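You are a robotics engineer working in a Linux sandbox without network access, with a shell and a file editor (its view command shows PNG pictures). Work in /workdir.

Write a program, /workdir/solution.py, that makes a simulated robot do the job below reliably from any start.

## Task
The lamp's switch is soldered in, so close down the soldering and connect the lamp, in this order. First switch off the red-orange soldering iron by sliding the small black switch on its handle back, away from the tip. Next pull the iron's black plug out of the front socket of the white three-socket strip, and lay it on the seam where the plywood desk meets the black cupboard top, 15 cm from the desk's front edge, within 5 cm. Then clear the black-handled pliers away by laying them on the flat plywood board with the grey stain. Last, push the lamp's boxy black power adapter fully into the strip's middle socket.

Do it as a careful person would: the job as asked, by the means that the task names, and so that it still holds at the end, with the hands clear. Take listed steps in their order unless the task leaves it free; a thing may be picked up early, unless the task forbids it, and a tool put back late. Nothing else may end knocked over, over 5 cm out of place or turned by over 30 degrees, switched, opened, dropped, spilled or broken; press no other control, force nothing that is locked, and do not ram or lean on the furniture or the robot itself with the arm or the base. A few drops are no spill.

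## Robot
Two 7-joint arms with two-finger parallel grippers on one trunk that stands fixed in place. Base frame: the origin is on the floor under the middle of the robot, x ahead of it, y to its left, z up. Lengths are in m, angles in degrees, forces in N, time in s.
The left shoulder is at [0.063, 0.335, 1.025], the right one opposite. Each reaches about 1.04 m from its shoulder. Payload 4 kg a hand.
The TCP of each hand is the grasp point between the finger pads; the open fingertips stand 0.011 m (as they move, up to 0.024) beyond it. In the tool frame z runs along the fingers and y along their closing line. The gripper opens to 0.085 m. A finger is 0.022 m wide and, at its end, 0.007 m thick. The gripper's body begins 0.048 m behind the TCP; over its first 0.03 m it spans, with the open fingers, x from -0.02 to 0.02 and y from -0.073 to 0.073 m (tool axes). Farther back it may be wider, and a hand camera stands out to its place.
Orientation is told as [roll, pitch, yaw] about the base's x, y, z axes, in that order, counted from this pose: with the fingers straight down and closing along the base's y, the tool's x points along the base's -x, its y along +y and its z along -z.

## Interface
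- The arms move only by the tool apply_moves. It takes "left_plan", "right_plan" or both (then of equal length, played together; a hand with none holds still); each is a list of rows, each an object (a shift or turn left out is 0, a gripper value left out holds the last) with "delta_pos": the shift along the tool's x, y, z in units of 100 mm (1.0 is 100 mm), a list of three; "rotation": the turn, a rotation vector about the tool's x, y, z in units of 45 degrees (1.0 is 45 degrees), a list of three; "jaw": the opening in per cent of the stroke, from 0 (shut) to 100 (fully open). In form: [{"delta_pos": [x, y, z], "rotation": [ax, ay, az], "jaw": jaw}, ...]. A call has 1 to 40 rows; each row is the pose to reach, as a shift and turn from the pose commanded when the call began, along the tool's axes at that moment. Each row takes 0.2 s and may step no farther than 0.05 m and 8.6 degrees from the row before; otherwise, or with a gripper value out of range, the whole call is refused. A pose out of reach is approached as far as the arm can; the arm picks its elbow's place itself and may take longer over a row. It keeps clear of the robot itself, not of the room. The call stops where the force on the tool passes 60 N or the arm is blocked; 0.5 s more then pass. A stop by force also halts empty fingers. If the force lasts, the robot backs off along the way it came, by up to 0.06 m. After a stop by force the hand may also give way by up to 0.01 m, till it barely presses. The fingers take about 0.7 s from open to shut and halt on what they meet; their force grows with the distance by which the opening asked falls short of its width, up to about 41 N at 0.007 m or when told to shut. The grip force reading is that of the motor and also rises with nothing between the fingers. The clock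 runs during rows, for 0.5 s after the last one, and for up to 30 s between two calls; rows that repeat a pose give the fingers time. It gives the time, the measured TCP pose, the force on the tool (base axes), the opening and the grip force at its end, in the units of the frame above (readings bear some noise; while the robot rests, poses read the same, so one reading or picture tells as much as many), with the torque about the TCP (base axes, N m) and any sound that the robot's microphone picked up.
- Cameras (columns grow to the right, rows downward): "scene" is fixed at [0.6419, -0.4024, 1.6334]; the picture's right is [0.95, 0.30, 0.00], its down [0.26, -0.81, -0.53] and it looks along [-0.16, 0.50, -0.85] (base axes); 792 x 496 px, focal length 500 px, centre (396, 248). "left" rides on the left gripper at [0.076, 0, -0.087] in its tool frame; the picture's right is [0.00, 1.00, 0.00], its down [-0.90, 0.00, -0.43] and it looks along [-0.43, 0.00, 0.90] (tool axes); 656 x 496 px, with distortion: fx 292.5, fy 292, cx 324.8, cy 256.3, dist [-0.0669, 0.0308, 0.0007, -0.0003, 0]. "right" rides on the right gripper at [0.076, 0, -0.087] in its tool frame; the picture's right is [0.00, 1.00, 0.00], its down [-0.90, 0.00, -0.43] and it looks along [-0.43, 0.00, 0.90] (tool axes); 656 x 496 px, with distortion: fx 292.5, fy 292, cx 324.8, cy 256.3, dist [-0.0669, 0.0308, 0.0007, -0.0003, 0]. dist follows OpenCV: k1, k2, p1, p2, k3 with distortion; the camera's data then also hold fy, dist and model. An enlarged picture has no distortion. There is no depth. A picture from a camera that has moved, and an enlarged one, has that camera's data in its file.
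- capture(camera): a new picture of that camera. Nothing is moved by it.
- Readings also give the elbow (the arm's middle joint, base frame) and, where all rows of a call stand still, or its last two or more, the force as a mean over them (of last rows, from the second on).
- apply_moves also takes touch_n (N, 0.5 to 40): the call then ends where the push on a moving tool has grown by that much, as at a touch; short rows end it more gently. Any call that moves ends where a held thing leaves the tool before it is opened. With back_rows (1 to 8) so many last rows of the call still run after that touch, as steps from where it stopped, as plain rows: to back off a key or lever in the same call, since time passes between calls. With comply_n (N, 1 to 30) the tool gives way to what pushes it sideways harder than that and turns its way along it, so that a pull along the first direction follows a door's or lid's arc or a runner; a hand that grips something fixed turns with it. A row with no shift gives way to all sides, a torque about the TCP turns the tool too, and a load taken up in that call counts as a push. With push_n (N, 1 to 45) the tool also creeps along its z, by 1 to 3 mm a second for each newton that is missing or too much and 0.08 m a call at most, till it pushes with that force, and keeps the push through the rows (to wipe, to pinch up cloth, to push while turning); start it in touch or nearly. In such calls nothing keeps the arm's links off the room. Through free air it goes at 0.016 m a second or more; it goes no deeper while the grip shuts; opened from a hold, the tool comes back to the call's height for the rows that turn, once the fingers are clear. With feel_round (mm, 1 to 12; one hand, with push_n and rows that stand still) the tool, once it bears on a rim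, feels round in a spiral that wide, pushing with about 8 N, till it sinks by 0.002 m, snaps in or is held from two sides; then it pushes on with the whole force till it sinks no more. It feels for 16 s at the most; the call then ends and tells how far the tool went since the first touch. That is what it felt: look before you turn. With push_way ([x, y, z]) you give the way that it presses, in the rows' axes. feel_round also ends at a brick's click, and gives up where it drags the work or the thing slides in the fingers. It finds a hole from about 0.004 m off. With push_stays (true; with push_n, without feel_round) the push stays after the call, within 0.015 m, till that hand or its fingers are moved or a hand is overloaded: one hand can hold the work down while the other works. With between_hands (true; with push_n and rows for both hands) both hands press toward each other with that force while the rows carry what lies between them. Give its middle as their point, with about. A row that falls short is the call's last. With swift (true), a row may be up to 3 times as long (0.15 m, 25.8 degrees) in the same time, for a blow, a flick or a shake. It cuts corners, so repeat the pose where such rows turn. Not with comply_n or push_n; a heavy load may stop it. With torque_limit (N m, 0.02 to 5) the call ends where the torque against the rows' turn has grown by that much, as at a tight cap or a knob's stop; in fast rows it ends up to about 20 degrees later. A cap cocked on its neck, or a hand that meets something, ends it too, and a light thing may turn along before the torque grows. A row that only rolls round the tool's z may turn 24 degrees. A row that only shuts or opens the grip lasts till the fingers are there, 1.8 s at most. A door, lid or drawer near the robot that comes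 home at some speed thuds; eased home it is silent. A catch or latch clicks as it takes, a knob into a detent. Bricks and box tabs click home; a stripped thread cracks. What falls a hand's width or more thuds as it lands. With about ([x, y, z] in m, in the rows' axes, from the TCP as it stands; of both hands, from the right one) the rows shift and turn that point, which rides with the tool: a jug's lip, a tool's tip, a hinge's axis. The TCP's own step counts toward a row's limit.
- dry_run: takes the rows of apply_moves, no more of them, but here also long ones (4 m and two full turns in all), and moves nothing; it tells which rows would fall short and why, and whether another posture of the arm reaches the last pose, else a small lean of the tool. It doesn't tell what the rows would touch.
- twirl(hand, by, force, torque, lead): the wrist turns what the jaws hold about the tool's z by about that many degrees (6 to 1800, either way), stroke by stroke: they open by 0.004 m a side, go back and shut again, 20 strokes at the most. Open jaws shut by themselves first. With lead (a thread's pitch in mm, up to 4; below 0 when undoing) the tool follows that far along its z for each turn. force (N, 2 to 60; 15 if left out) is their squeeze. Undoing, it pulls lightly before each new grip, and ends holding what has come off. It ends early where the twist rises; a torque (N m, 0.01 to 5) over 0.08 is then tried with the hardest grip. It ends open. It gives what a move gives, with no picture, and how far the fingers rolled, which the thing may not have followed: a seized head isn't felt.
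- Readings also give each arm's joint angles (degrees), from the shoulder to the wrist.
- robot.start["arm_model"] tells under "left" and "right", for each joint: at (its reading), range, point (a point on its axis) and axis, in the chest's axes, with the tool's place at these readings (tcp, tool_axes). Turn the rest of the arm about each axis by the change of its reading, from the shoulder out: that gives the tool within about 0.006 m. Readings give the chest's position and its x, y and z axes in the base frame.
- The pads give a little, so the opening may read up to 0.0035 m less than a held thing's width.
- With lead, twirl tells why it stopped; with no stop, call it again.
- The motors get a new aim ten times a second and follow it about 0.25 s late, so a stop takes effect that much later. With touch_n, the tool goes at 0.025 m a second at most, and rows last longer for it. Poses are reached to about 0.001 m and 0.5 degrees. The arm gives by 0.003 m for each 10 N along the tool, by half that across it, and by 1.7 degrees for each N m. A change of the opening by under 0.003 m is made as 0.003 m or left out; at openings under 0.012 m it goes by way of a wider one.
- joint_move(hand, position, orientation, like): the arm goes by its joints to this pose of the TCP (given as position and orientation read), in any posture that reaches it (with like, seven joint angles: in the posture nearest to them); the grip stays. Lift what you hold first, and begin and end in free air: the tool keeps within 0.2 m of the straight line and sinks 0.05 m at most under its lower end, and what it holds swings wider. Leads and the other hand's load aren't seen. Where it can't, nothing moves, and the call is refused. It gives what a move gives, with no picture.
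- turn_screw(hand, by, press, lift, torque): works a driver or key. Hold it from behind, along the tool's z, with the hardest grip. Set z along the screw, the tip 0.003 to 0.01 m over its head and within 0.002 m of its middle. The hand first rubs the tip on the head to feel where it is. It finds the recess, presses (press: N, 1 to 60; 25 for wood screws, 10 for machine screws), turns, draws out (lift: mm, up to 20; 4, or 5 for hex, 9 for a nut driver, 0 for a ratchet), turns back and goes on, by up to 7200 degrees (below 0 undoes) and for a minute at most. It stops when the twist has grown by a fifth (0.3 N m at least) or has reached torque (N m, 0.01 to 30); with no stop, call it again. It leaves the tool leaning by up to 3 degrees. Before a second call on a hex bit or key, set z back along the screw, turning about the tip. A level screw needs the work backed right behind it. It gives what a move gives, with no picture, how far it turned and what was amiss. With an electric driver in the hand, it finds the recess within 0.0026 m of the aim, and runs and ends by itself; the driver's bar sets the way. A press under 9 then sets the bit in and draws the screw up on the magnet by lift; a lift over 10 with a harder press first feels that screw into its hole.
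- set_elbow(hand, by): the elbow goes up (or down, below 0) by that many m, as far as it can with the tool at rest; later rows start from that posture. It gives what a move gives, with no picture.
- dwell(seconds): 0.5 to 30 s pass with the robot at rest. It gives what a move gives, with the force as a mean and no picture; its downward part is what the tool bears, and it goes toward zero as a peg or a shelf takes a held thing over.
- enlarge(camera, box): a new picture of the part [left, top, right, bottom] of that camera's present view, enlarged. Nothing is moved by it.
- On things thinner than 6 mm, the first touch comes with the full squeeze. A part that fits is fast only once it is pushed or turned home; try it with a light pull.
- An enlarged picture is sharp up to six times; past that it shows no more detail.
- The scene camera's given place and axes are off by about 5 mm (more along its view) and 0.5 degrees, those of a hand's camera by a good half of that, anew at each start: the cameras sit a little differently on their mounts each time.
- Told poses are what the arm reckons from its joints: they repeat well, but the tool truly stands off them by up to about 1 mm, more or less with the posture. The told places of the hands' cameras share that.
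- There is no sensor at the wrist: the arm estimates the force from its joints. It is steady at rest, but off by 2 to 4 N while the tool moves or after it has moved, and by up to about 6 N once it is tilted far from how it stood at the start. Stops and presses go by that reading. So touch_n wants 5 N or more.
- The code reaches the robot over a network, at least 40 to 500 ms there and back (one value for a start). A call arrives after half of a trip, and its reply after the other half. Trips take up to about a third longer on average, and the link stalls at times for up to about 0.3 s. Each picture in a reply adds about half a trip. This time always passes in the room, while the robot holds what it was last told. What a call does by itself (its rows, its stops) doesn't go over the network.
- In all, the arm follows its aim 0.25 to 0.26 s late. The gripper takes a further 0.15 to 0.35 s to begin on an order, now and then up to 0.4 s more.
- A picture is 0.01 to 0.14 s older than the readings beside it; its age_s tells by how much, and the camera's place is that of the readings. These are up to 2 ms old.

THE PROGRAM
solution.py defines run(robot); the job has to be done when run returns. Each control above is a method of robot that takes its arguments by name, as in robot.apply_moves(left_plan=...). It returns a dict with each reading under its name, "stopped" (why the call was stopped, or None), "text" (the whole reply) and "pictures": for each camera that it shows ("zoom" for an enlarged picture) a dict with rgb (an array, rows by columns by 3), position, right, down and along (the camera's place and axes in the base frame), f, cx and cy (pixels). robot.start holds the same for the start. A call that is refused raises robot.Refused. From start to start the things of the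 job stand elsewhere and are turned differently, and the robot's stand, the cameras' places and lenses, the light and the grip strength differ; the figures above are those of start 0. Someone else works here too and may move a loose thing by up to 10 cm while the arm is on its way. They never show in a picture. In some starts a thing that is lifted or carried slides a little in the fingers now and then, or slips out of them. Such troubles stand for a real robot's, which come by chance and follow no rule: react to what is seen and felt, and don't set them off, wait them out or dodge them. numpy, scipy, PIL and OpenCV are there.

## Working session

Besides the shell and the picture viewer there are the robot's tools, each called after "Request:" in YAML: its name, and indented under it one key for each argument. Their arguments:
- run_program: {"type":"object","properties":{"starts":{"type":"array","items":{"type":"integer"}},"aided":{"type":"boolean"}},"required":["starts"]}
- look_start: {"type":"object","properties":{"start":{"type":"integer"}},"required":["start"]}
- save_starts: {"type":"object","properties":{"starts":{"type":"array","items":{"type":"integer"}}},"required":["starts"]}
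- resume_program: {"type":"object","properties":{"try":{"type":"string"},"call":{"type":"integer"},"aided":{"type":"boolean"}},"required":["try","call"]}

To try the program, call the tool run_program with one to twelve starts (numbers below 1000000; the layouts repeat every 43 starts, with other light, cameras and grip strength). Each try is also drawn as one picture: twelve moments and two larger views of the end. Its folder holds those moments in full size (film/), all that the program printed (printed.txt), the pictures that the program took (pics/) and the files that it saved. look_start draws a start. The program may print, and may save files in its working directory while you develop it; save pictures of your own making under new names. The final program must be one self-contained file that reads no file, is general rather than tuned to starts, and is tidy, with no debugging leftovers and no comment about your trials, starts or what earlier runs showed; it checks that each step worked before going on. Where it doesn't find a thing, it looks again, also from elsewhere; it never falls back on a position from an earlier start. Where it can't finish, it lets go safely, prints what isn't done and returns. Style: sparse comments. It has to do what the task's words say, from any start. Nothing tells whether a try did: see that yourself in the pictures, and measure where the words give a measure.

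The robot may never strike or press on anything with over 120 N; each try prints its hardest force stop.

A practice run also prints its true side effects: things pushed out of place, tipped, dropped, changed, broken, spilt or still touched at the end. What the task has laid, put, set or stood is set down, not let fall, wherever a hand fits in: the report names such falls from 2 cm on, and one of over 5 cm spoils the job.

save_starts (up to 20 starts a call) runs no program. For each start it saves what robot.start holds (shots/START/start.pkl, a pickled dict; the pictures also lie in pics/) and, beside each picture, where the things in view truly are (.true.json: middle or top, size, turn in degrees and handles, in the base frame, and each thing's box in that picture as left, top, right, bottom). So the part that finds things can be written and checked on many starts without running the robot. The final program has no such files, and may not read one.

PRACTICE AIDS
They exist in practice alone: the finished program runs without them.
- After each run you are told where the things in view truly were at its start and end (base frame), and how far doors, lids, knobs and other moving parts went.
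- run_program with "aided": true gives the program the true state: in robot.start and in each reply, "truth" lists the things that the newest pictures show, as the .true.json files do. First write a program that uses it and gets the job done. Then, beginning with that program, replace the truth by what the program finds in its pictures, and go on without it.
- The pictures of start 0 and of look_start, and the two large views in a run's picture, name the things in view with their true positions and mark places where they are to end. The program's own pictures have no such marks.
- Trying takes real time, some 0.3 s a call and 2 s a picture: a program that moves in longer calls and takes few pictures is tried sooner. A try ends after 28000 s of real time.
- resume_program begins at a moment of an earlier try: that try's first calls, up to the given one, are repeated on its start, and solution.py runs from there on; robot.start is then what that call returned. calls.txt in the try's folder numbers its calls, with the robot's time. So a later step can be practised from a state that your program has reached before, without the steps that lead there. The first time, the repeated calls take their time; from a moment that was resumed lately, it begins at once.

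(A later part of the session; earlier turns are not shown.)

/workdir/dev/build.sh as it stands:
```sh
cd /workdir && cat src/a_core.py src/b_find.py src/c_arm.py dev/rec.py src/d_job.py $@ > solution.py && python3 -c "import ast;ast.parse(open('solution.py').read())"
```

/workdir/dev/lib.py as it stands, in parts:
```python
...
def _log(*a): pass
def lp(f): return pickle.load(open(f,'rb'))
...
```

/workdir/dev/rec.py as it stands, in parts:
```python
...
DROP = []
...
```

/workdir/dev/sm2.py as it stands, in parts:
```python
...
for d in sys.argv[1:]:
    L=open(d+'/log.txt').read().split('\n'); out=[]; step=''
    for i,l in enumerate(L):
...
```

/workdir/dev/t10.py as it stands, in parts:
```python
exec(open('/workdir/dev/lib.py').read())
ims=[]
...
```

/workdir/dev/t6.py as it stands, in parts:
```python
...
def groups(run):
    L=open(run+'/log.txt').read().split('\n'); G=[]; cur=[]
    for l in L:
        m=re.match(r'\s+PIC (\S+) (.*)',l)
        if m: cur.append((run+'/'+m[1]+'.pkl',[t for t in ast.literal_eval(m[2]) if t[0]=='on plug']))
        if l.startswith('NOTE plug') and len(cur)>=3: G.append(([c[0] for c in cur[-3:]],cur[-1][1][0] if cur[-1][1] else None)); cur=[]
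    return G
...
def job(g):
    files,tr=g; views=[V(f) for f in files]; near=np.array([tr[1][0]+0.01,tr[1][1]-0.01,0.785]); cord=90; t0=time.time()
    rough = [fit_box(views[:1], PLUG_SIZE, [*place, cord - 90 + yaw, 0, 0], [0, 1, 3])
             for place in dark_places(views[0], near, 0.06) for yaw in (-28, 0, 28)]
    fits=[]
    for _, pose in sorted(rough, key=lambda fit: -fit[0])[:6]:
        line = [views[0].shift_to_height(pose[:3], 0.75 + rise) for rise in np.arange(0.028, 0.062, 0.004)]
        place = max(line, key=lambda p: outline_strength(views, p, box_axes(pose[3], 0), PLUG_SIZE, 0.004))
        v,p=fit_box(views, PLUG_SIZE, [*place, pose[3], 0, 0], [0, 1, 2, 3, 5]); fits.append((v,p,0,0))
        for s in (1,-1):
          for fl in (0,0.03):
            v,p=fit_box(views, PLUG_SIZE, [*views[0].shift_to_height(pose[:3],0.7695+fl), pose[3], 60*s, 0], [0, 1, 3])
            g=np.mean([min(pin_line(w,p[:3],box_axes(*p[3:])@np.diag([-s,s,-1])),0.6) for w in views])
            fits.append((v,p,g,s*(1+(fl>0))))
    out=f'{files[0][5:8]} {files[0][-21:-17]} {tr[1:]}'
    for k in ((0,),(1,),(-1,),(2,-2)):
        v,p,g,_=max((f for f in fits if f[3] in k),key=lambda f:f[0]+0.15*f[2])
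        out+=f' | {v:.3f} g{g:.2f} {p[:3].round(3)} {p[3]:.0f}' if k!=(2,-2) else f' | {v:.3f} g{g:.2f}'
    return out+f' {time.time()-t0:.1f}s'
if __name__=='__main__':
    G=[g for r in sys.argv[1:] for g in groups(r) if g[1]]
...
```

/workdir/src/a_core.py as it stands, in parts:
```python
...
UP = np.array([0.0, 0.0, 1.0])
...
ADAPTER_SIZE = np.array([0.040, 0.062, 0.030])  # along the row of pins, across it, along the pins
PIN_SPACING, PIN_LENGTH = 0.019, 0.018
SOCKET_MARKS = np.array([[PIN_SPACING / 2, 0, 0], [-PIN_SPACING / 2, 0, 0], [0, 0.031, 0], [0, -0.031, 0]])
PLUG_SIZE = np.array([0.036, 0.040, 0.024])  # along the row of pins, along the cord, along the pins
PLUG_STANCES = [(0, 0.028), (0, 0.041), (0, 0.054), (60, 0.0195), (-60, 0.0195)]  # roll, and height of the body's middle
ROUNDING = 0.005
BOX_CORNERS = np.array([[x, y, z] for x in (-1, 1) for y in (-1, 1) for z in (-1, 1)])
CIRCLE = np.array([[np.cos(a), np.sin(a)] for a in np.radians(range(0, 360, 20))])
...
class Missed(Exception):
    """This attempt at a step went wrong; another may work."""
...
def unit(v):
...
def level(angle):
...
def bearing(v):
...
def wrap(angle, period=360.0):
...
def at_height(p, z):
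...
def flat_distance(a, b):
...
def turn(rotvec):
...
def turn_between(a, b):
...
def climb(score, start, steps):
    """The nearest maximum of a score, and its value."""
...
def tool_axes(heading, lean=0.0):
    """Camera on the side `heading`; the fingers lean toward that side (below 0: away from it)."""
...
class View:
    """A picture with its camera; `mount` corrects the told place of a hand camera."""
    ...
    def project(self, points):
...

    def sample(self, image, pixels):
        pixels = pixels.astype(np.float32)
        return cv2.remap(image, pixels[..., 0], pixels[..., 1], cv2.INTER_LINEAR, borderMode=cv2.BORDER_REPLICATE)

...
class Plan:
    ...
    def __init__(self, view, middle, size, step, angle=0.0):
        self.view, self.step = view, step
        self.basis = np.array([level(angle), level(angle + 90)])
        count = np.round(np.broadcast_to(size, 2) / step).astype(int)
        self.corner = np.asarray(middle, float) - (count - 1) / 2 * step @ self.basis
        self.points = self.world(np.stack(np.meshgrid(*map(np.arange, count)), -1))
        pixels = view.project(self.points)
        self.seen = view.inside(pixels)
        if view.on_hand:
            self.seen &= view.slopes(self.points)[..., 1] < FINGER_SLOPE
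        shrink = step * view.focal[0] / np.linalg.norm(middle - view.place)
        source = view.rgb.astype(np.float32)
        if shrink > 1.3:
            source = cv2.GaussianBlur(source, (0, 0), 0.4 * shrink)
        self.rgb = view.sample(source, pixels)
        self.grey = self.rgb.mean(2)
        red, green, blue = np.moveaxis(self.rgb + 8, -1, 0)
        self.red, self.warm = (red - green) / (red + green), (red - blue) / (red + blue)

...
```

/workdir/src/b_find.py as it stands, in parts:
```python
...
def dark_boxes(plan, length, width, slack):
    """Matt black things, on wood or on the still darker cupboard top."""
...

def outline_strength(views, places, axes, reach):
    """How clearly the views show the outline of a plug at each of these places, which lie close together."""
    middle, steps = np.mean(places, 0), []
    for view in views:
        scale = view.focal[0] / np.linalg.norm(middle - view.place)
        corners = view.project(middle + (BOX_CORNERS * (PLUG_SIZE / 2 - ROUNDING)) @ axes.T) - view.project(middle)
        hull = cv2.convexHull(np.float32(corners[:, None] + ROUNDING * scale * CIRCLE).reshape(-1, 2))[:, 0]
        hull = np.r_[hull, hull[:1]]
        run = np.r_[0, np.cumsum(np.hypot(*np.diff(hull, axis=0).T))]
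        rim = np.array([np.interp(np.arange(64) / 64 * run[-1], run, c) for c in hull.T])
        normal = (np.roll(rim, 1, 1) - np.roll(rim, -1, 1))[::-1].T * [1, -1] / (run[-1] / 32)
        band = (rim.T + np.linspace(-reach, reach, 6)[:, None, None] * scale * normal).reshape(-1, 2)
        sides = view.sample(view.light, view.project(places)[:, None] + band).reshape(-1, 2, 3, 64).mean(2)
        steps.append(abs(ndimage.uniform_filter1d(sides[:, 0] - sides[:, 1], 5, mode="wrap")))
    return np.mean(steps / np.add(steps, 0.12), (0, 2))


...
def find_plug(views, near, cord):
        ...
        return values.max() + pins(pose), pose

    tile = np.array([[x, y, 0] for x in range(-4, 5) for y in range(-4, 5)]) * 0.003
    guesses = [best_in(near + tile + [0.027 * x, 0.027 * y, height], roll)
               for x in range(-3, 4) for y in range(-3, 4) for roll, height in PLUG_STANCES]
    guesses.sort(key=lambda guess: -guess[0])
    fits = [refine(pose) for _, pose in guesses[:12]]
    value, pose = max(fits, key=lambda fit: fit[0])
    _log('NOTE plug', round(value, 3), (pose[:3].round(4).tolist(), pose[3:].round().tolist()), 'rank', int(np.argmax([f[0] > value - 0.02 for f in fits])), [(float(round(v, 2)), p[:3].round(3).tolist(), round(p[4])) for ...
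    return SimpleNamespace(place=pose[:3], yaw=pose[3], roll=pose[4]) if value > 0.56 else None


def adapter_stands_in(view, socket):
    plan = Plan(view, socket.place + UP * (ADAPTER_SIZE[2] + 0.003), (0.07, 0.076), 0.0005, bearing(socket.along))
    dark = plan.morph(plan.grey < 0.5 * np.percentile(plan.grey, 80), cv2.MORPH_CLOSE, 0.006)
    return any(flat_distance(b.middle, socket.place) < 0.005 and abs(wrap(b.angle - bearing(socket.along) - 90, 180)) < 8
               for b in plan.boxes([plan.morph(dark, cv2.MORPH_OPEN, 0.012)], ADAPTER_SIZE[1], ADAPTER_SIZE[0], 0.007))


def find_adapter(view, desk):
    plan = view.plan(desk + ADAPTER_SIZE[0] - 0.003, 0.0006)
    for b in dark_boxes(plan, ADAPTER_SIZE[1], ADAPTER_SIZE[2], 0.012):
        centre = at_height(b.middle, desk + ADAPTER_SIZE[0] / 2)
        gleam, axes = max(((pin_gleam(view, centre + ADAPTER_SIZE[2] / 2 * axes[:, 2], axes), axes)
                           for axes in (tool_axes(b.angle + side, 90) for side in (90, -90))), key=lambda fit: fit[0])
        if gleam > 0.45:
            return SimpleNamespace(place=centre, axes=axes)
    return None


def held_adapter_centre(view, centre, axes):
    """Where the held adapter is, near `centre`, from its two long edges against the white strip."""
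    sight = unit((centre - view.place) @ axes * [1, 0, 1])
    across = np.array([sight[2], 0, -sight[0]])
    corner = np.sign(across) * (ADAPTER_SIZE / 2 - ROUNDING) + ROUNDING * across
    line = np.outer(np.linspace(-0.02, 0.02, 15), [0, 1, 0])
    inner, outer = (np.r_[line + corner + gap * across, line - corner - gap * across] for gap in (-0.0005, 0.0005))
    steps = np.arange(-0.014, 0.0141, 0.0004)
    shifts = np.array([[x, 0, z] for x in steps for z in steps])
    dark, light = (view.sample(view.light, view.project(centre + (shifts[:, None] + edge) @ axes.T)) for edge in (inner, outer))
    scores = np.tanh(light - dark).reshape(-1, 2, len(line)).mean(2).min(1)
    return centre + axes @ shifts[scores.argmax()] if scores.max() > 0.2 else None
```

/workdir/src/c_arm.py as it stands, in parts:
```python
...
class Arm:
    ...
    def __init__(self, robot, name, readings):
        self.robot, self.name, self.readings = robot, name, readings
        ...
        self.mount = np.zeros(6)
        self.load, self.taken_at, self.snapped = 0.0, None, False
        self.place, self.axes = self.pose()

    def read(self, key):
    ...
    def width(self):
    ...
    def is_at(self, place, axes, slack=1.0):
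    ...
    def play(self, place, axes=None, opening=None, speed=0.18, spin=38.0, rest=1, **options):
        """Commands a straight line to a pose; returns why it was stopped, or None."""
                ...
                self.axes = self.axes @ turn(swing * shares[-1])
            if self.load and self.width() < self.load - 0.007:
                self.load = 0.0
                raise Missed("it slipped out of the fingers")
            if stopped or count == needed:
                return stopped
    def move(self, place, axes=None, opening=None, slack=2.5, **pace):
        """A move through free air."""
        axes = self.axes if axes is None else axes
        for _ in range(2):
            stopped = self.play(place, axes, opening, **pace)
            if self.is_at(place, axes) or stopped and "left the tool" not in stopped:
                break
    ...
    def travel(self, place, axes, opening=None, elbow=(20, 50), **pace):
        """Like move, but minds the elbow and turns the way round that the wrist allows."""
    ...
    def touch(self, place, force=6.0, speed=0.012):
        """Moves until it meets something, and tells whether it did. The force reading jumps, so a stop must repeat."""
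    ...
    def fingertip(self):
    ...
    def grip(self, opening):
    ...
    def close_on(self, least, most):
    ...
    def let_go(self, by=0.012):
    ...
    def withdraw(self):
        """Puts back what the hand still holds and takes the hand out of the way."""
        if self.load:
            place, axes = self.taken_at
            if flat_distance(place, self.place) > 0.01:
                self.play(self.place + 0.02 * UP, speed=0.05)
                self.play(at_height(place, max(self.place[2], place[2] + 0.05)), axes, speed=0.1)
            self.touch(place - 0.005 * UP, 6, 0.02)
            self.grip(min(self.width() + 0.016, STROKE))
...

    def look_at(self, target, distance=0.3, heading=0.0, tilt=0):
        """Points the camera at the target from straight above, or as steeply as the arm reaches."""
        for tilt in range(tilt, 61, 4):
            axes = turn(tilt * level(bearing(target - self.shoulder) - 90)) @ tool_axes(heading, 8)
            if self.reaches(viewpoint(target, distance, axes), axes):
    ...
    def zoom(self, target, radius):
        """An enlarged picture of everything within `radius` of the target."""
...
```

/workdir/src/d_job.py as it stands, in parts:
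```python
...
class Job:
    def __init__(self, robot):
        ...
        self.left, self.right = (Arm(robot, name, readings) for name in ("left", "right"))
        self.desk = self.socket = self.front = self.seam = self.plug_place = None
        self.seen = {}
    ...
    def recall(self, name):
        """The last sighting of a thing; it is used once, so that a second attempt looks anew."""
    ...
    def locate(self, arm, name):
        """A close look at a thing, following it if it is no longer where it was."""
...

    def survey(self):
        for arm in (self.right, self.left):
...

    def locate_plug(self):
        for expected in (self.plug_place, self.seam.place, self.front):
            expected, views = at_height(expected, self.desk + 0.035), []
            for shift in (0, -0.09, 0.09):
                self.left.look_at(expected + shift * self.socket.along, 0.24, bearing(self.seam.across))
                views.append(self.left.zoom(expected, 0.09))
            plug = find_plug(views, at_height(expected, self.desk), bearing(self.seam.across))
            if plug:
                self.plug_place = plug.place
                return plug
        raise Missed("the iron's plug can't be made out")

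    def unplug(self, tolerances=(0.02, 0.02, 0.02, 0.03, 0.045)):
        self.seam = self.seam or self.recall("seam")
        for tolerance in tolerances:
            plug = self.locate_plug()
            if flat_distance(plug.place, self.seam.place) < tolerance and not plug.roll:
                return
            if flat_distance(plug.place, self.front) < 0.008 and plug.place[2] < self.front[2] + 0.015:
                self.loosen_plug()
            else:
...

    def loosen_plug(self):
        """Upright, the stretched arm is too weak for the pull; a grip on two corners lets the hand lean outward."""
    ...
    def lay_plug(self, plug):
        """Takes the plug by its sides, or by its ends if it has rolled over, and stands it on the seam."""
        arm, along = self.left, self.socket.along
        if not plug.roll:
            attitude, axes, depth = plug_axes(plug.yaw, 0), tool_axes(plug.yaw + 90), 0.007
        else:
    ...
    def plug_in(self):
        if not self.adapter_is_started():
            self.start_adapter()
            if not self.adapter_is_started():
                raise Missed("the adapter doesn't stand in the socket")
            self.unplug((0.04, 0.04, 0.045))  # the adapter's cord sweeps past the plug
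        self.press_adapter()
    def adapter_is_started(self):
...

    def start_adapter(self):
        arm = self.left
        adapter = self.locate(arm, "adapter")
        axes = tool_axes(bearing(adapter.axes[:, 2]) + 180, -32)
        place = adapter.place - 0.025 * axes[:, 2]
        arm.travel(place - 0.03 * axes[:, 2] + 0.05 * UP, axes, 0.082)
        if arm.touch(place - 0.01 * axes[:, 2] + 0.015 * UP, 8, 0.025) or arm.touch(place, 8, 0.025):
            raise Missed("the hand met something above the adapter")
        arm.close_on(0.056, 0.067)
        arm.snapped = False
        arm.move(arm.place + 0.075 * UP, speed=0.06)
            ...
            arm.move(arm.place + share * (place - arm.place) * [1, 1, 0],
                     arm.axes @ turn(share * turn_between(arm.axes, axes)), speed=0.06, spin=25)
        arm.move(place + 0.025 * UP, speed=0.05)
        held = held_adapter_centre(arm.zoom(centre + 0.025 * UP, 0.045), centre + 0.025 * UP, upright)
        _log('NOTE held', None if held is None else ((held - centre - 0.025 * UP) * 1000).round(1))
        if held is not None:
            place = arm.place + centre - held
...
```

```bash
cd /workdir && cp -r src dev/src_028 && python3 - <<'EOF'
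s=open('src/b_find.py').read()
a=s.index('def outline_strength'); b=s.index('def adapter_stands_in')
s=s[:a]+'''def box_axes(yaw, roll, pitch=0.0):
    """Axes of a plug or adapter: x along its row of pins, y along its cord, z away from its pins."""
    return Rotation.from_euler("ZXY", [yaw, pitch, roll], degrees=True).as_matrix()


def outline_strength(views, places, axes, size, reach):
    """How clearly the views show the outline of a rounded box at each of these places, which lie close together."""
    middle, steps = np.mean(places, 0), []
    for view in views:
        scale = view.scale(middle)
        corners = view.project(middle + (BOX_CORNERS * (size / 2 - ROUNDING)) @ axes.T) - view.project(middle)
        hull = cv2.convexHull(np.float32(corners[:, None] + ROUNDING * scale * CIRCLE).reshape(-1, 2))[:, 0]
        hull = np.r_[hull, hull[:1]]
        run = np.r_[0, np.cumsum(np.hypot(*np.diff(hull, axis=0).T))]
        rim = np.array([np.interp(np.arange(64) / 64 * run[-1], run, c) for c in hull.T])
        normal = (np.roll(rim, 1, 1) - np.roll(rim, -1, 1))[::-1].T * [1, -1] / (run[-1] / 32)
        band = (rim.T + np.linspace(-reach, reach, 6)[:, None, None] * scale * normal).reshape(-1, 2)
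        sides = view.sample(view.light, view.project(places)[:, None] + band).reshape(-1, 2, 3, 64).mean(2)
        steps.append(abs(ndimage.uniform_filter1d(sides[:, 0] - sides[:, 1], 5, mode="wrap")))
    return np.mean(steps / np.add(steps, 0.12), (0, 2))


def pin_gleams(view, near):
    """How strongly each pixel belongs to something bright that is about as thick as a pin."""
    def disc(width):
        return cv2.getStructuringElement(cv2.MORPH_ELLIPSE, (int(width * view.scale(near)) // 2 * 2 + 1,) * 2)

    blue = cv2.morphologyEx(np.log(view.rgb[..., 2] + np.float32(20)), cv2.MORPH_OPEN, disc(0.0018))
    gleams = cv2.dilate(np.minimum(cv2.morphologyEx(blue, cv2.MORPH_TOPHAT, disc(0.009)), 0.8), disc(0.003))
    return cv2.GaussianBlur(gleams, (0, 0), 0.001 * view.scale(near))


def pin_evidence(view, gleams, place, axes, size):
    """Above 0 if the box's pins show where they should, below 0 if they don't, and 0 if the box hides them."""
    pins = PIN_POINTS - UP * size[2] / 2
    sight = np.outer(np.arange(0, 0.06, 0.003), unit((view.place - place) @ axes))
    hidden = np.all(abs(pins[:, None] + sight) < size / 2, -1).any(-1)
    return np.mean(~hidden * (view.sample(gleams, view.project(place + pins @ axes.T)[None])[0] - 0.25))


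def find_box(views, near, size, yaws, rolls, pitches):
    """The pose of a plug or adapter around a place on the desk, searched from these angles on."""
    gleams = [pin_gleams(view, near) for view in views]

    def refine(pose, reach, pin_weight):
        def score(p):
            axes = box_axes(*p[3:])
            pins = [pin_evidence(*sight, p[:3], axes, size) for sight in zip(views, gleams) if pin_weight]
            return outline_strength(views, [p[:3]], axes, size, reach)[0] + pin_weight * np.sum(pins) / len(views)

        return climb(score, pose, np.array([0.6, 0.6, 1, 2000, 2500, 2000]) * reach)

    def best_in(places, roll):
        values = np.array([outline_strength(views, places, box_axes(yaw, roll), size, 0.004) for yaw in yaws])
        turned, placed = np.unravel_index(values.argmax(), values.shape)
        return np.r_[places[placed], yaws[turned], roll, 0], values.max()

    def best(fits, count):
        return [pose for pose, _ in sorted(fits, key=lambda fit: -fit[1])[:count]]

    tile = np.array([[x, y, 0] for x in range(-4, 5) for y in range(-4, 5)]) * 0.004
    guesses = [best_in(near + tile + [0.036 * x, 0.036 * y, z], roll)
               for x in range(-2, 3) for y in range(-2, 3) for z in (0.02, 0.031, 0.043, 0.055) for roll in rolls]
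    rough = [refine(pose + [0, 0, 0, 0, 0, pitch], 0.004, 0) for pose in best(guesses, 12) for pitch in pitches]
    fits = [refine(pose + [0, 0, 0, 0, flip, 0], 0.0015, 0.4) for pose in best(rough, 8) for flip in (0, 180)]
    pose, value = max(fits, key=lambda fit: fit[1])
    _log('NOTE box', round(value, 3), pose[:3].round(4).tolist(), wrap(pose[3:]).round().tolist(), 'rank', int(np.argmax([f[1] > value - 0.02 for f in fits])), [(float(round(v, 2)), p[:3].round(3).tolist(), wrap(p[3:]).round().tolist()) for p, v in sorted(fits, key=lambda f: -f[1]) if box_axes(*p[3:])[:, 2] @ box_axes(*pose[3:])[:, 2] < 0.9 or flat_distance(p, pose) > 0.012][:1])
    return SimpleNamespace(place=pose[:3], yaw=pose[3], roll=wrap(pose[4]), axes=box_axes(*pose[3:])) if value > 0.56 else None


'''+s[b:]
a=s.index('def find_adapter'); b=s.index('def held_adapter_centre')
s=s[:a]+'''def find_adapter(view, desk):
    """The adapter lying on its narrow side."""
    plan = view.plan(desk + ADAPTER_SIZE[0] - 0.003, 0.0006)
    for b in dark_boxes(plan, ADAPTER_SIZE[1], ADAPTER_SIZE[2], 0.012):
        place = at_height(b.middle, desk + ADAPTER_SIZE[0] / 2)
        gleams, sides = pin_gleams(view, place), [box_axes(b.angle + side, 90) for side in (90, -90)]
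        evidence = [pin_evidence(view, gleams, place, axes, ADAPTER_SIZE) for axes in sides]
        _log('NOTE pins', np.round(evidence, 2).tolist())
        if max(evidence) > 0.15:
            return SimpleNamespace(place=place, axes=sides[np.argmax(evidence)])
    return None


'''+s[b:]
open('src/b_find.py','w').write(s)

s=open('src/a_core.py').read()
s=s.replace("PLUG_STANCES = [(0, 0.028), (0, 0.041), (0, 0.054), (60, 0.0195), (-60, 0.0195)]  # roll, and height of the body's middle\n","")
s=s.replace("SOCKET_MARKS =","PIN_POINTS = np.array([[side * PIN_SPACING / 2, 0, -out] for side in (-1, 1) for out in (0.006, 0.009, 0.012, 0.015)])\nSOCKET_MARKS =")
s=s.replace('''    def sample(self, image, pixels):''','''    def scale(self, point):
        return self.focal[0] / np.linalg.norm(point - self.place)

    def sample(self, image, pixels):''')
s=s.replace("shrink = step * view.focal[0] / np.linalg.norm(middle - view.place)","shrink = step * view.scale(middle)")
open('src/a_core.py','w').write(s)

s=open('src/c_arm.py').read()
s=s.replace('''        for _ in range(2):
            stopped = self.play(place, axes, opening, **pace)
''','''        for turn_number in range(3):
            if turn_number == 2 and self.is_at(place, axes, 5):
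                self.place, self.axes = self.pose()  # after a touch, the commanded pose is only roughly known
            stopped = self.play(place, axes, opening, **pace)
''')
s=s.replace("self.load, self.taken_at, self.snapped = 0.0, None, False","self.load, self.taken_at, self.held_at, self.snapped = 0.0, None, None, False")
s=s.replace('''            if self.load and self.width() < self.load - 0.007:
                self.load = 0.0
                raise Missed("it slipped out of the fingers")
''','''            if self.load:
                self.held_at = self.fingertip()
                if self.width() < self.load - 0.007:
                    self.load = 0.0
                    raise Missed("it slipped out of the fingers")
''')
s=s.replace("heading=0.0, tilt=0):","heading=0.0, tilt=0, lean=0):").replace("@ tool_axes(heading, 8)","@ tool_axes(heading, 8 + lean)")
open('src/c_arm.py','w').write(s)

s=open('src/d_job.py').read()
s=s.replace("self.seam = self.plug_place = None","self.seam = self.plug_place = self.adapter_rest = None")
a=s.index('    def locate_plug'); b=s.index('    def loosen_plug')
s=s[:a]+'''    def locate_plug(self):
        yaws = bearing(self.seam.across) - 90 + np.arange(-32, 33, 16)
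        places = self.plug_place, self.seam.place, self.front
        plug = self.locate_box("iron's plug", places, PLUG_SIZE, yaws, (0, 60, -60), [0])
        self.plug_place = plug.place
        return plug

    def unplug(self, tolerances=(0.02, 0.02, 0.02, 0.03, 0.045)):
        self.seam = self.seam or self.recall("seam")
        for tolerance in tolerances:
            plug = self.locate_plug()
            if flat_distance(plug.place, self.seam.place) < tolerance and abs(plug.roll) < 25:
                return
            if flat_distance(plug.place, self.front) < 0.008 and plug.place[2] < self.front[2] + 0.02:
                self.loosen_plug()
            else:
                self.lay_plug(plug)
        raise Missed("the plug doesn't lie on the seam")

'''+s[b:]
s=s.replace("if not plug.roll:","if abs(plug.roll) < 25:").replace('plug_axes','box_axes')
s=s.replace('''    def survey(self):''','''    def locate_box(self, name, places, size, *angles):
        """Looks around each of these places from four sides, till the plug or adapter is found in whatever pose."""
        for place in places:
            target, views = at_height(place, self.desk + 0.035), []
            for shift, lean in ((0.11, 0), (0, 0), (-0.11, 0), (0, 25)):
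                self.left.look_at(target + shift * self.socket.along, 0.24, bearing(self.seam.across), lean=lean)
                views.append(self.left.zoom(target, 0.09))
            box = find_box(views, at_height(place, self.desk), size, *angles)
            if box:
                return box
        raise Missed(f"the {name} can't be made out")

    def survey(self):''')
s=s.replace('''        if not self.adapter_is_started():
            self.start_adapter()
''','''        if not self.adapter_is_started():
            if self.adapter_rest:
                self.recover_adapter()
            self.start_adapter()
''')
s=s.replace('''    def start_adapter(self):
        arm = self.left
        adapter = self.locate(arm, "adapter")
        axes = tool_axes(bearing(adapter.axes[:, 2]) + 180, -32)
        place = adapter.place - 0.025 * axes[:, 2]
        arm.travel(place - 0.03 * axes[:, 2] + 0.05 * UP, axes, 0.082)
        if arm.touch(place - 0.01 * axes[:, 2] + 0.015 * UP, 8, 0.025) or arm.touch(place, 8, 0.025):
            raise Missed("the hand met something above the adapter")
        arm.close_on(0.056, 0.067)
''','''    def recover_adapter(self):
        """Brings an adapter that may have tumbled back onto its side, where it lay before."""
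        rest = self.adapter_rest
        for _ in range(4):
            places = self.left.held_at, self.front, rest.place, self.socket.place
            adapter = self.locate_box("adapter", places, ADAPTER_SIZE, range(0, 180, 15), (0, 45, 90, 135), (-28, 0, 28))
            if np.linalg.norm(adapter.place - rest.place) < 0.03 and abs(adapter.axes[2, 0]) > 0.98:
                self.seen["adapter"] = adapter
                return
            self.lay_adapter(adapter, rest)
        raise Missed("the adapter doesn't stay on its side")

    def lay_adapter(self, adapter, rest):
        """Turns it toward lying on its side as far as the hand can lean; its weight or another go does the rest."""
        arm, length = self.left, adapter.axes[:, 1] * np.sign(adapter.axes[:, 1] @ rest.axes[:, 1])
        roll = np.degrees(np.arctan2(np.cross(length, UP) @ adapter.axes[:, 2], (UP - length[2] * length) @ adapter.axes[:, 2]))
        by = np.clip((90 if abs(wrap(roll - 90)) < 115 else -90) + wrap(roll - 90) * 0 - roll if False else
                     -wrap(roll - 90) if abs(wrap(roll - 90)) < 115 else -wrap(roll + 90), -66, 66)
        pitch = np.degrees(np.arcsin(length[2]))
        heading = bearing(length) - 90
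        axes = turn(pitch * level(heading)) @ tool_axes(heading, by / 2)
        place = adapter.place - 0.02 * axes[:, 2]
        arm.travel(place - 0.06 * axes[:, 2], axes, 0.082)
        arm.touch(place, 7, 0.02)
        arm.close_on(0.056, 0.068)
        arm.move(at_height(arm.place, self.desk + 0.11), speed=0.06)
        axes = tool_axes(bearing(rest.axes[:, 2]), -by / 2)
        place = rest.place - 0.02 * axes[:, 2]
        arm.move(at_height(place, arm.place[2]), axes, speed=0.06, spin=25)
        arm.touch(place - 0.01 * UP, 5, 0.02)
        arm.let_go(0.02)

    def start_adapter(self):
        arm = self.left
        adapter = self.locate(arm, "adapter")
        axes = tool_axes(bearing(adapter.axes[:, 2]), -32)
        place = adapter.place - 0.025 * axes[:, 2]
        arm.travel(place - 0.03 * axes[:, 2] + 0.05 * UP, axes, 0.082)
        if arm.touch(place - 0.01 * axes[:, 2] + 0.015 * UP, 8, 0.025) or arm.touch(place, 8, 0.025):
            raise Missed("the hand met something above the adapter")
        arm.close_on(0.056, 0.067)
        self.adapter_rest = self.adapter_rest or adapter
''')
s=s.replace('''arm.axes @ turn(share * turn_between(arm.axes, axes)), speed=0.06, spin=25)
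''','''arm.axes @ turn(share * turn_between(arm.axes, axes)), speed=0.06, spin=25)
            if DROP and DROP[0][0] == share:
                arm.move(arm.place + DROP[0][1] * (place - arm.place) * [1, 1, 0], arm.axes @ turn(DROP[0][1] * turn_between(arm.axes, axes)), speed=0.06, spin=25); DROP.pop(0)
                arm.grip(0.085); raise Missed('test drop')
''')
open('src/d_job.py','w').write(s)
EOF
cat > dev/t8.py <<'EOF'
exec(open('/workdir/dev/lib.py').read())
import time,re,ast
from multiprocessing import Pool
def V(f):
    D=lp(f); return View(D['pic'],D['mount'])
def groups(run,key,n,what):
    L=open(run+'/log.txt').read().split('\n'); G=[]; cur=[]
    for l in L:
        m=re.match(r'\s+PIC (\S+) (.*)',l)
        if m: cur.append((run+'/'+m[1]+'.pkl',[t for t in ast.literal_eval(m[2]) if t[0]==what]))
        if l.startswith(key) and len(cur)>=n:
            tr=[c[1][0] for c in cur[-n:] if c[1]]
            G.append(([c[0] for c in cur[-n:]],tr[0] if tr else ('',[float(x) for x in re.findall(r'[\d.]+',l[l.index('['):])[:3]],'?','?'))); cur=[]
    return G
def job(g):
    files,tr=g; views=[V(f) for f in files]; near=np.array([tr[1][0]+0.01,tr[1][1]-0.01,0.75]); t0=time.time()
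    out=[]; globals()['_log']=lambda *a: out.append(' '.join(map(str,a)))
    if sys.argv[1]=='adapter': find_box(views,near,ADAPTER_SIZE,range(0, 180, 15), (0, 45, 90, 135), (-28, 0, 28))
    else: find_box(views,near,PLUG_SIZE,np.arange(-32,33,16),(0,60,-60),[0])
    return (f'{files[0][5:8]} {os.path.basename(files[0])[:4]} {tr[1:]} '+' '.join(out).replace('NOTE box','|')+f' {time.time()-t0:.0f}s').replace('.0,',',').replace('.0]',']')
if __name__=='__main__':
    G=[g for r in sys.argv[2:] for g in (groups(r,'NOTE plug',3,'on plug') if sys.argv[1]=='plug3' else groups(r,'NOTE box',4,{'plug':'on plug'}.get(sys.argv[1],'adapter')))]
    if os.environ.get('ONLY'): G=[G[int(i)] for i in os.environ['ONLY'].split(',')]
    with Pool(2) as p:
        for o in p.map(job,G): print(o)
EOF
ONLY=0,1,2,3,4,5,8,12,13,14,17,18,19,23,24,25,26 python3 dev/t8.py plug3 runs/027_start102 runs/028_start120
```

```text
027 v000 ([0.655, 0.36, 0.783], 180, 0) | 0.705 [0.6547, 0.3615, 0.7884] [-0, -2, 5] rank 0 [(0.69, [0.659, 0.361, 0.791], [-0, 50, 0])] 6s
027 v003 ([0.655, 0.36, 0.795], 180, 1) | 0.788 [0.6554, 0.3618, 0.8016] [-1, -0, -0] rank 0 [(0.76, [0.655, 0.362, 0.802], [-0, -176, -1])] 6s
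027 v006 ([0.581, 0.361, 0.771], 162, 54) | 0.789 [0.5738, 0.3629, 0.7712] [-16, -47, 7] rank 0 [(0.59, [0.574, 0.363, 0.771], [-16, 134, 7])] 6s
027 v009 ([0.583, 0.344, 0.768], 172, 65) | 0.613 [0.5893, 0.327, 0.7738] [-5, 57, -2] rank 0 [(0.59, [0.584, 0.346, 0.789], [-3, -59, 3])] 6s
027 v012 ([0.577, 0.339, 0.77], 171, 58) | 0.792 [0.5693, 0.3415, 0.7705] [-9, -54, -5] rank 4 [(0.6, [0.569, 0.34, 0.77], [-9, 128, 3])] 6s
027 v015 ([0.599, 0.29, 0.771], 179, 3) | 0.694 [0.5986, 0.2913, 0.7759] [-1, -3, 13] rank 0 [(0.66, [0.599, 0.291, 0.776], [-2, -180, 14])] 6s
027 v024 ([0.577, 0.343, 0.771], 167, 5) | 0.653 [0.5785, 0.3433, 0.7808] [-7, 11, -12] rank 0 [(0.64, [0.579, 0.344, 0.78], [-12, 51, 6])] 6s
027 v036 ([0.573, 0.347, 0.771], 166, 5) | 0.675 [0.5729, 0.3477, 0.7793] [-14, -7, 3] rank 0 [(0.66, [0.574, 0.347, 0.781], [-14, 50, 6])] 6s
027 v039 ([0.594, 0.289, 0.768], -179, 68) | 0.775 [0.5853, 0.2911, 0.7676] [1, -66, 0] rank 0 [(0.6, [0.585, 0.291, 0.767], [-0, 114, -1])] 6s
027 v042 ([0.614, 0.29, 0.771], -174, 4) | 0.646 [0.6135, 0.2909, 0.778] [3, 5, 6] rank 4 [(0.63, [0.613, 0.29, 0.777], [6, -51, 2])] 6s
027 v051 ([0.587, 0.32, 0.771], 176, 4) | 0.682 [0.5885, 0.3209, 0.7773] [-3, 43, 1] rank 0 [(0.68, [0.587, 0.321, 0.778], [-3, -4, 4])] 6s
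027 v054 ([0.588, 0.289, 0.768], 179, 68) | 0.776 [0.5794, 0.2901, 0.7672] [1, -71, -6] rank 0 [(0.59, [0.588, 0.291, 0.776], [-2, -102, 3])] 6s
027 v057 ([0.598, 0.287, 0.771], 179, 3) | 0.687 [0.5971, 0.2883, 0.7756] [-1, 3, 10] rank 0 [(0.65, [0.597, 0.288, 0.776], [-2, -177, 10])] 6s
028 v013 ([0.6063, 0.3091, 0.7898], '?', '?') | 0.667 [0.6033, 0.3093, 0.7965] [0, -37, 0] rank 0 [(0.65, [0.604, 0.31, 0.795], [0, 19, 1])] 6s
028 v016 ([0.6049, 0.3129, 0.8065], '?', '?') | 0.767 [0.605, 0.3128, 0.8065] [-1, -0, -7] rank 0 [(0.72, [0.605, 0.313, 0.807], [-1, 175, -5])] 6s
028 v019 ([0.55, 0.2396, 0.7806], '?', '?') | 0.673 [0.5502, 0.2395, 0.7807] [-3, -4, 10] rank 0 [(0.61, [0.55, 0.239, 0.78], [-3, -179, 13])] 6s
028 v030 ([0.5501, 0.2394, 0.7814], '?', '?') | 0.661 [0.5502, 0.2393, 0.7811] [-3, -2, 10] rank 0 [(0.6, [0.55, 0.239, 0.781], [-3, -180, 11])] 6s
```

```bash
cd /workdir && ls && wc -l src/*.py dev/rec.py && cat dev/build.sh && cat src/a_core.py
```

```text
dev
pics
runs
shots
solution.py
src
start0
  233 src/a_core.py
  281 src/b_find.py
  215 src/c_arm.py
  384 src/d_job.py
   23 dev/rec.py
 1136 total
cd /workdir && cat src/a_core.py src/b_find.py src/c_arm.py dev/rec.py src/d_job.py $@ > solution.py && python3 -c "import ast;ast.parse(open('solution.py').read())"
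"""Switch off and unplug the soldering iron, clear the pliers away, plug in the lamp."""
from contextlib import suppress
from types import SimpleNamespace

import cv2
import numpy as np
from scipy import ndimage, optimize
from scipy.spatial.transform import Rotation

UP = np.array([0.0, 0.0, 1.0])
TOOL_AT_ZERO = np.diag([-1.0, 1.0, -1.0])
CAMERA_PLACE = np.array([0.076, 0.0, -0.087])
CAMERA_AXES = np.array([[0.0, -0.9028, -0.4301], [1.0, 0.0, 0.0], [0.0, -0.4301, 0.9028]])
FINGER_SLOPE = 0.115  # image slope (down over along) from which the fingers hide the view
STROKE = 0.085
ARM_SPAN, WRIST_TO_TCP = 0.72, 0.31
TUCKED = np.array([1.0, 0.0, 2.0, 0.0, -0.7, 0.0, 0.7])  # joint degrees for each degree of an elbow's swing
WIDE_ELBOW = (48, 62)  # keeps a hand that leans far from flipping its wrist, which would swing the elbow to the wall
REACHED_AREA = ([0.25, -0.7], [1.1, 0.7])

SLIDER_HEIGHT = 0.036
SLIDER_OFF = 0.028  # from the black collar to the middle of a slider that has gone back
STRIP_HEIGHT, SOCKET_PITCH = 0.030, 0.090
BOARD_SIZE = (0.22, 0.15, 0.018)
SEAM_DISTANCE = 0.15
ADAPTER_SIZE = np.array([0.040, 0.062, 0.030])  # along the row of pins, across it, along the pins
PIN_SPACING, PIN_LENGTH = 0.019, 0.018
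PIN_POINTS = np.array([[side * PIN_SPACING / 2, 0, -out] for side in (-1, 1) for out in (0.006, 0.009, 0.012, 0.015)])
SOCKET_MARKS = np.array([[PIN_SPACING / 2, 0, 0], [-PIN_SPACING / 2, 0, 0], [0, 0.031, 0], [0, -0.031, 0]])
PLUG_SIZE = np.array([0.036, 0.040, 0.024])  # along the row of pins, along the cord, along the pins
ROUNDING = 0.005
BOX_CORNERS = np.array([[x, y, z] for x in (-1, 1) for y in (-1, 1) for z in (-1, 1)])
CIRCLE = np.array([[np.cos(a), np.sin(a)] for a in np.radians(range(0, 360, 20))])


class Failed(Exception):
    """The job can't go on."""


class Missed(Exception):
    """This attempt at a step went wrong; another may work."""


# ---------------------------------------------------------------- geometry

def unit(v):
    return np.asarray(v, float) / np.linalg.norm(v)


def level(angle):
    return np.array([np.cos(np.radians(angle)), np.sin(np.radians(angle)), 0.0])


def bearing(v):
    return float(np.degrees(np.arctan2(v[1], v[0])))


def wrap(angle, period=360.0):
    return (angle + period / 2) % period - period / 2


def at_height(p, z):
    return np.array([p[0], p[1], z])


def flat_distance(a, b):
    return float(np.hypot(a[0] - b[0], a[1] - b[1]))


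def turn(rotvec):
    return Rotation.from_rotvec(rotvec, degrees=True).as_matrix()


def turn_between(a, b):
    return Rotation.from_matrix(a.T @ b).as_rotvec(degrees=True)


def climb(score, start, steps):
    """The nearest maximum of a score, and its value."""
    simplex = np.r_[[np.zeros(len(steps))], np.eye(len(steps))]
    best = optimize.minimize(lambda p: -score(start + p * steps), simplex[0], method="Nelder-Mead",
                             options={"initial_simplex": simplex, "xatol": 0.03, "fatol": 1e-3})
    return start + best.x * steps, -best.fun


def tool_axes(heading, lean=0.0):
    """Camera on the side `heading`; the fingers lean toward that side (below 0: away from it)."""
    s, c = np.sin(np.radians(lean)), np.cos(np.radians(lean))
    x, z = level(heading) * c + UP * s, level(heading) * s - UP * c
    return np.column_stack([x, np.cross(z, x), z])


def tip_length(opening):
    return float(np.interp(opening, [0, 0.03, 0.045, 0.061, STROKE], [0.024, 0.0236, 0.0218, 0.0186, 0.011]))


def lowest_corner(axes, opening):
    """From the TCP to the middle of the fingertips' lowest edge."""
    side = 0.0 if abs(axes[2, 0]) < 0.02 else -np.sign(axes[2, 0])
    return axes @ [0.011 * side, 0.0, tip_length(opening)]


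def viewpoint(target, distance, axes):
    """TCP place that puts the target in the middle of the picture's unhidden part."""
    ray = axes @ CAMERA_AXES @ unit([0.0, -0.31, 1.0])
    return target - distance * ray - axes @ CAMERA_PLACE


# ---------------------------------------------------------------- pictures

class View:
    """A picture with its camera; `mount` corrects the told place of a hand camera."""

    def __init__(self, picture, mount=None):
        self.rgb = np.ascontiguousarray(picture["rgb"])
        self.grey = cv2.cvtColor(self.rgb, cv2.COLOR_RGB2GRAY).astype(np.float32)
        self.light = cv2.GaussianBlur(np.log(self.grey + 12), (0, 0), 1.5)
        told = np.column_stack([picture[k] for k in ("right", "down", "along")])
        self.axes = self.told_axes = Rotation.from_matrix(told).as_matrix()
        self.place = self.told_place = np.array(picture["position"], float)
        self.on_hand = mount is not None
        if self.on_hand:
            self.place = self.place + self.axes @ mount[:3]
            self.axes = self.axes @ turn(mount[3:])
        self.focal = np.array([picture["f"], picture.get("fy", picture["f"])], float)
        self.centre = np.array([picture["cx"], picture["cy"]], float)
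        self.dist = np.array(picture.get("dist", np.zeros(5)), float)

    def slopes(self, points):
        local = (np.asarray(points, float) - self.place) @ self.axes
        return local[..., :2] / np.maximum(local[..., 2:], 1e-4)

    def project(self, points):
        x, y = np.moveaxis(np.clip(self.slopes(points), -1.6, 1.6), -1, 0)
        k1, k2, p1, p2, k3 = self.dist
        r = x * x + y * y
        gain = 1 + r * (k1 + r * (k2 + r * k3))
        bent = [x * gain + 2 * p1 * x * y + p2 * (r + 2 * x * x), y * gain + 2 * p2 * x * y + p1 * (r + 2 * y * y)]
        return np.stack(bent, -1) * self.focal + self.centre - 0.5

    def scale(self, point):
        return self.focal[0] / np.linalg.norm(point - self.place)

    def sample(self, image, pixels):
        pixels = pixels.astype(np.float32)
        return cv2.remap(image, pixels[..., 0], pixels[..., 1], cv2.INTER_LINEAR, borderMode=cv2.BORDER_REPLICATE)

    def inside(self, pixels):
        return np.all((pixels >= 2) & (pixels <= np.array(self.grey.shape[::-1]) - 3), -1)

    def plan(self, z, finest):
        """All that the view shows of the plane at height z within the arms' reach."""
        height, width = self.grey.shape
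        slopes = (np.array([[0, 0], [width, 0], [0, height], [width, height]]) - self.centre) / self.focal
        if self.on_hand:
            slopes[:, 1] = np.minimum(slopes[:, 1], FINGER_SLOPE)
        rays = np.c_[slopes, np.ones(4)] @ self.axes.T
        corners = self.place + rays * (self.place[2] - z) / np.maximum(-rays[:, 2:], 0.05)
        low, high = np.clip([corners.min(0)[:2], corners.max(0)[:2]], *REACHED_AREA)
        size = np.maximum(high - low, 0.05)
        return Plan(self, at_height((low + high) / 2, z), size, max(finest, np.sqrt(size.prod()) / 600))

    def shift_to_height(self, point, z):
        """The point on the same line of sight at another height."""
        ray = point - self.place
        return self.place + ray * (z - self.place[2]) / ray[2]


class Plan:
    """A view redrawn from above on a level plane; columns run along `angle`, rows to the left of it."""

    def __init__(self, view, middle, size, step, angle=0.0):
        self.view, self.step = view, step
        self.basis = np.array([level(angle), level(angle + 90)])
        count = np.round(np.broadcast_to(size, 2) / step).astype(int)
        self.corner = np.asarray(middle, float) - (count - 1) / 2 * step @ self.basis
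        self.points = self.world(np.stack(np.meshgrid(*map(np.arange, count)), -1))
        pixels = view.project(self.points)
        self.seen = view.inside(pixels)
        if view.on_hand:
            self.seen &= view.slopes(self.points)[..., 1] < FINGER_SLOPE
        shrink = step * view.scale(middle)
        source = view.rgb.astype(np.float32)
        if shrink > 1.3:
            source = cv2.GaussianBlur(source, (0, 0), 0.4 * shrink)
        self.rgb = view.sample(source, pixels)
        self.grey = self.rgb.mean(2)
        red, green, blue = np.moveaxis(self.rgb + 8, -1, 0)
        self.red, self.warm = (red - green) / (red + green), (red - blue) / (red + blue)

    def world(self, pixels):
        return self.corner + np.asarray(pixels, float) * self.step @ self.basis

    def pixel(self, points):
        return (np.asarray(points, float) - self.corner) @ self.basis.T / self.step

    def at(self, image, points):
        columns, rows = np.moveaxis(self.pixel(points), -1, 0)
        return ndimage.map_coordinates(image, [rows, columns], order=1, output=float)

    def blur(self, image, sigma):
        return cv2.GaussianBlur(image.astype(np.float32), (0, 0), sigma / self.step)

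    def morph(self, image, operation, width):
        n = int(width / self.step) // 2 * 2 + 1
        kernel = cv2.getStructuringElement(cv2.MORPH_ELLIPSE, (n, n))
        if image.dtype == bool:
            return cv2.morphologyEx(image.astype(np.uint8), operation, kernel) > 0
        return cv2.morphologyEx(image, operation, kernel)

    def blobs(self, mask, least_area):
        """Connected parts of a mask, each with its smallest enclosing rectangle."""
        count, labels, stats, middles = cv2.connectedComponentsWithStats(mask.astype(np.uint8))
        found = []
        for i in range(1, count):
            area = stats[i, cv2.CC_STAT_AREA] * self.step ** 2
            if area < least_area:
                continue
            part = labels == i
            corners = self.world(cv2.boxPoints(cv2.minAreaRect(cv2.findNonZero(part.astype(np.uint8)))))
            short, long = sorted([corners[1] - corners[0], corners[2] - corners[1]], key=np.linalg.norm)
            found.append(SimpleNamespace(
                mask=part, area=area, centroid=self.world(middles[i]), middle=corners.mean(0), angle=bearing(long),
                length=np.linalg.norm(long) + self.step, width=np.linalg.norm(short) + self.step))
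        return found

    def boxes(self, masks, length, width, slack):
        """The blobs in these masks that are full rectangles of about this size, the best first."""
        def misfit(b):
            return max(abs(b.length - length), abs(b.width - width)) / slack + 3 * (1 - b.area / b.length / b.width)

        blobs = [b for mask in masks for b in self.blobs(ndimage.binary_fill_holes(mask), 0.6 * length * width)]
        return sorted((b for b in blobs if misfit(b) < 1.5), key=misfit)
```

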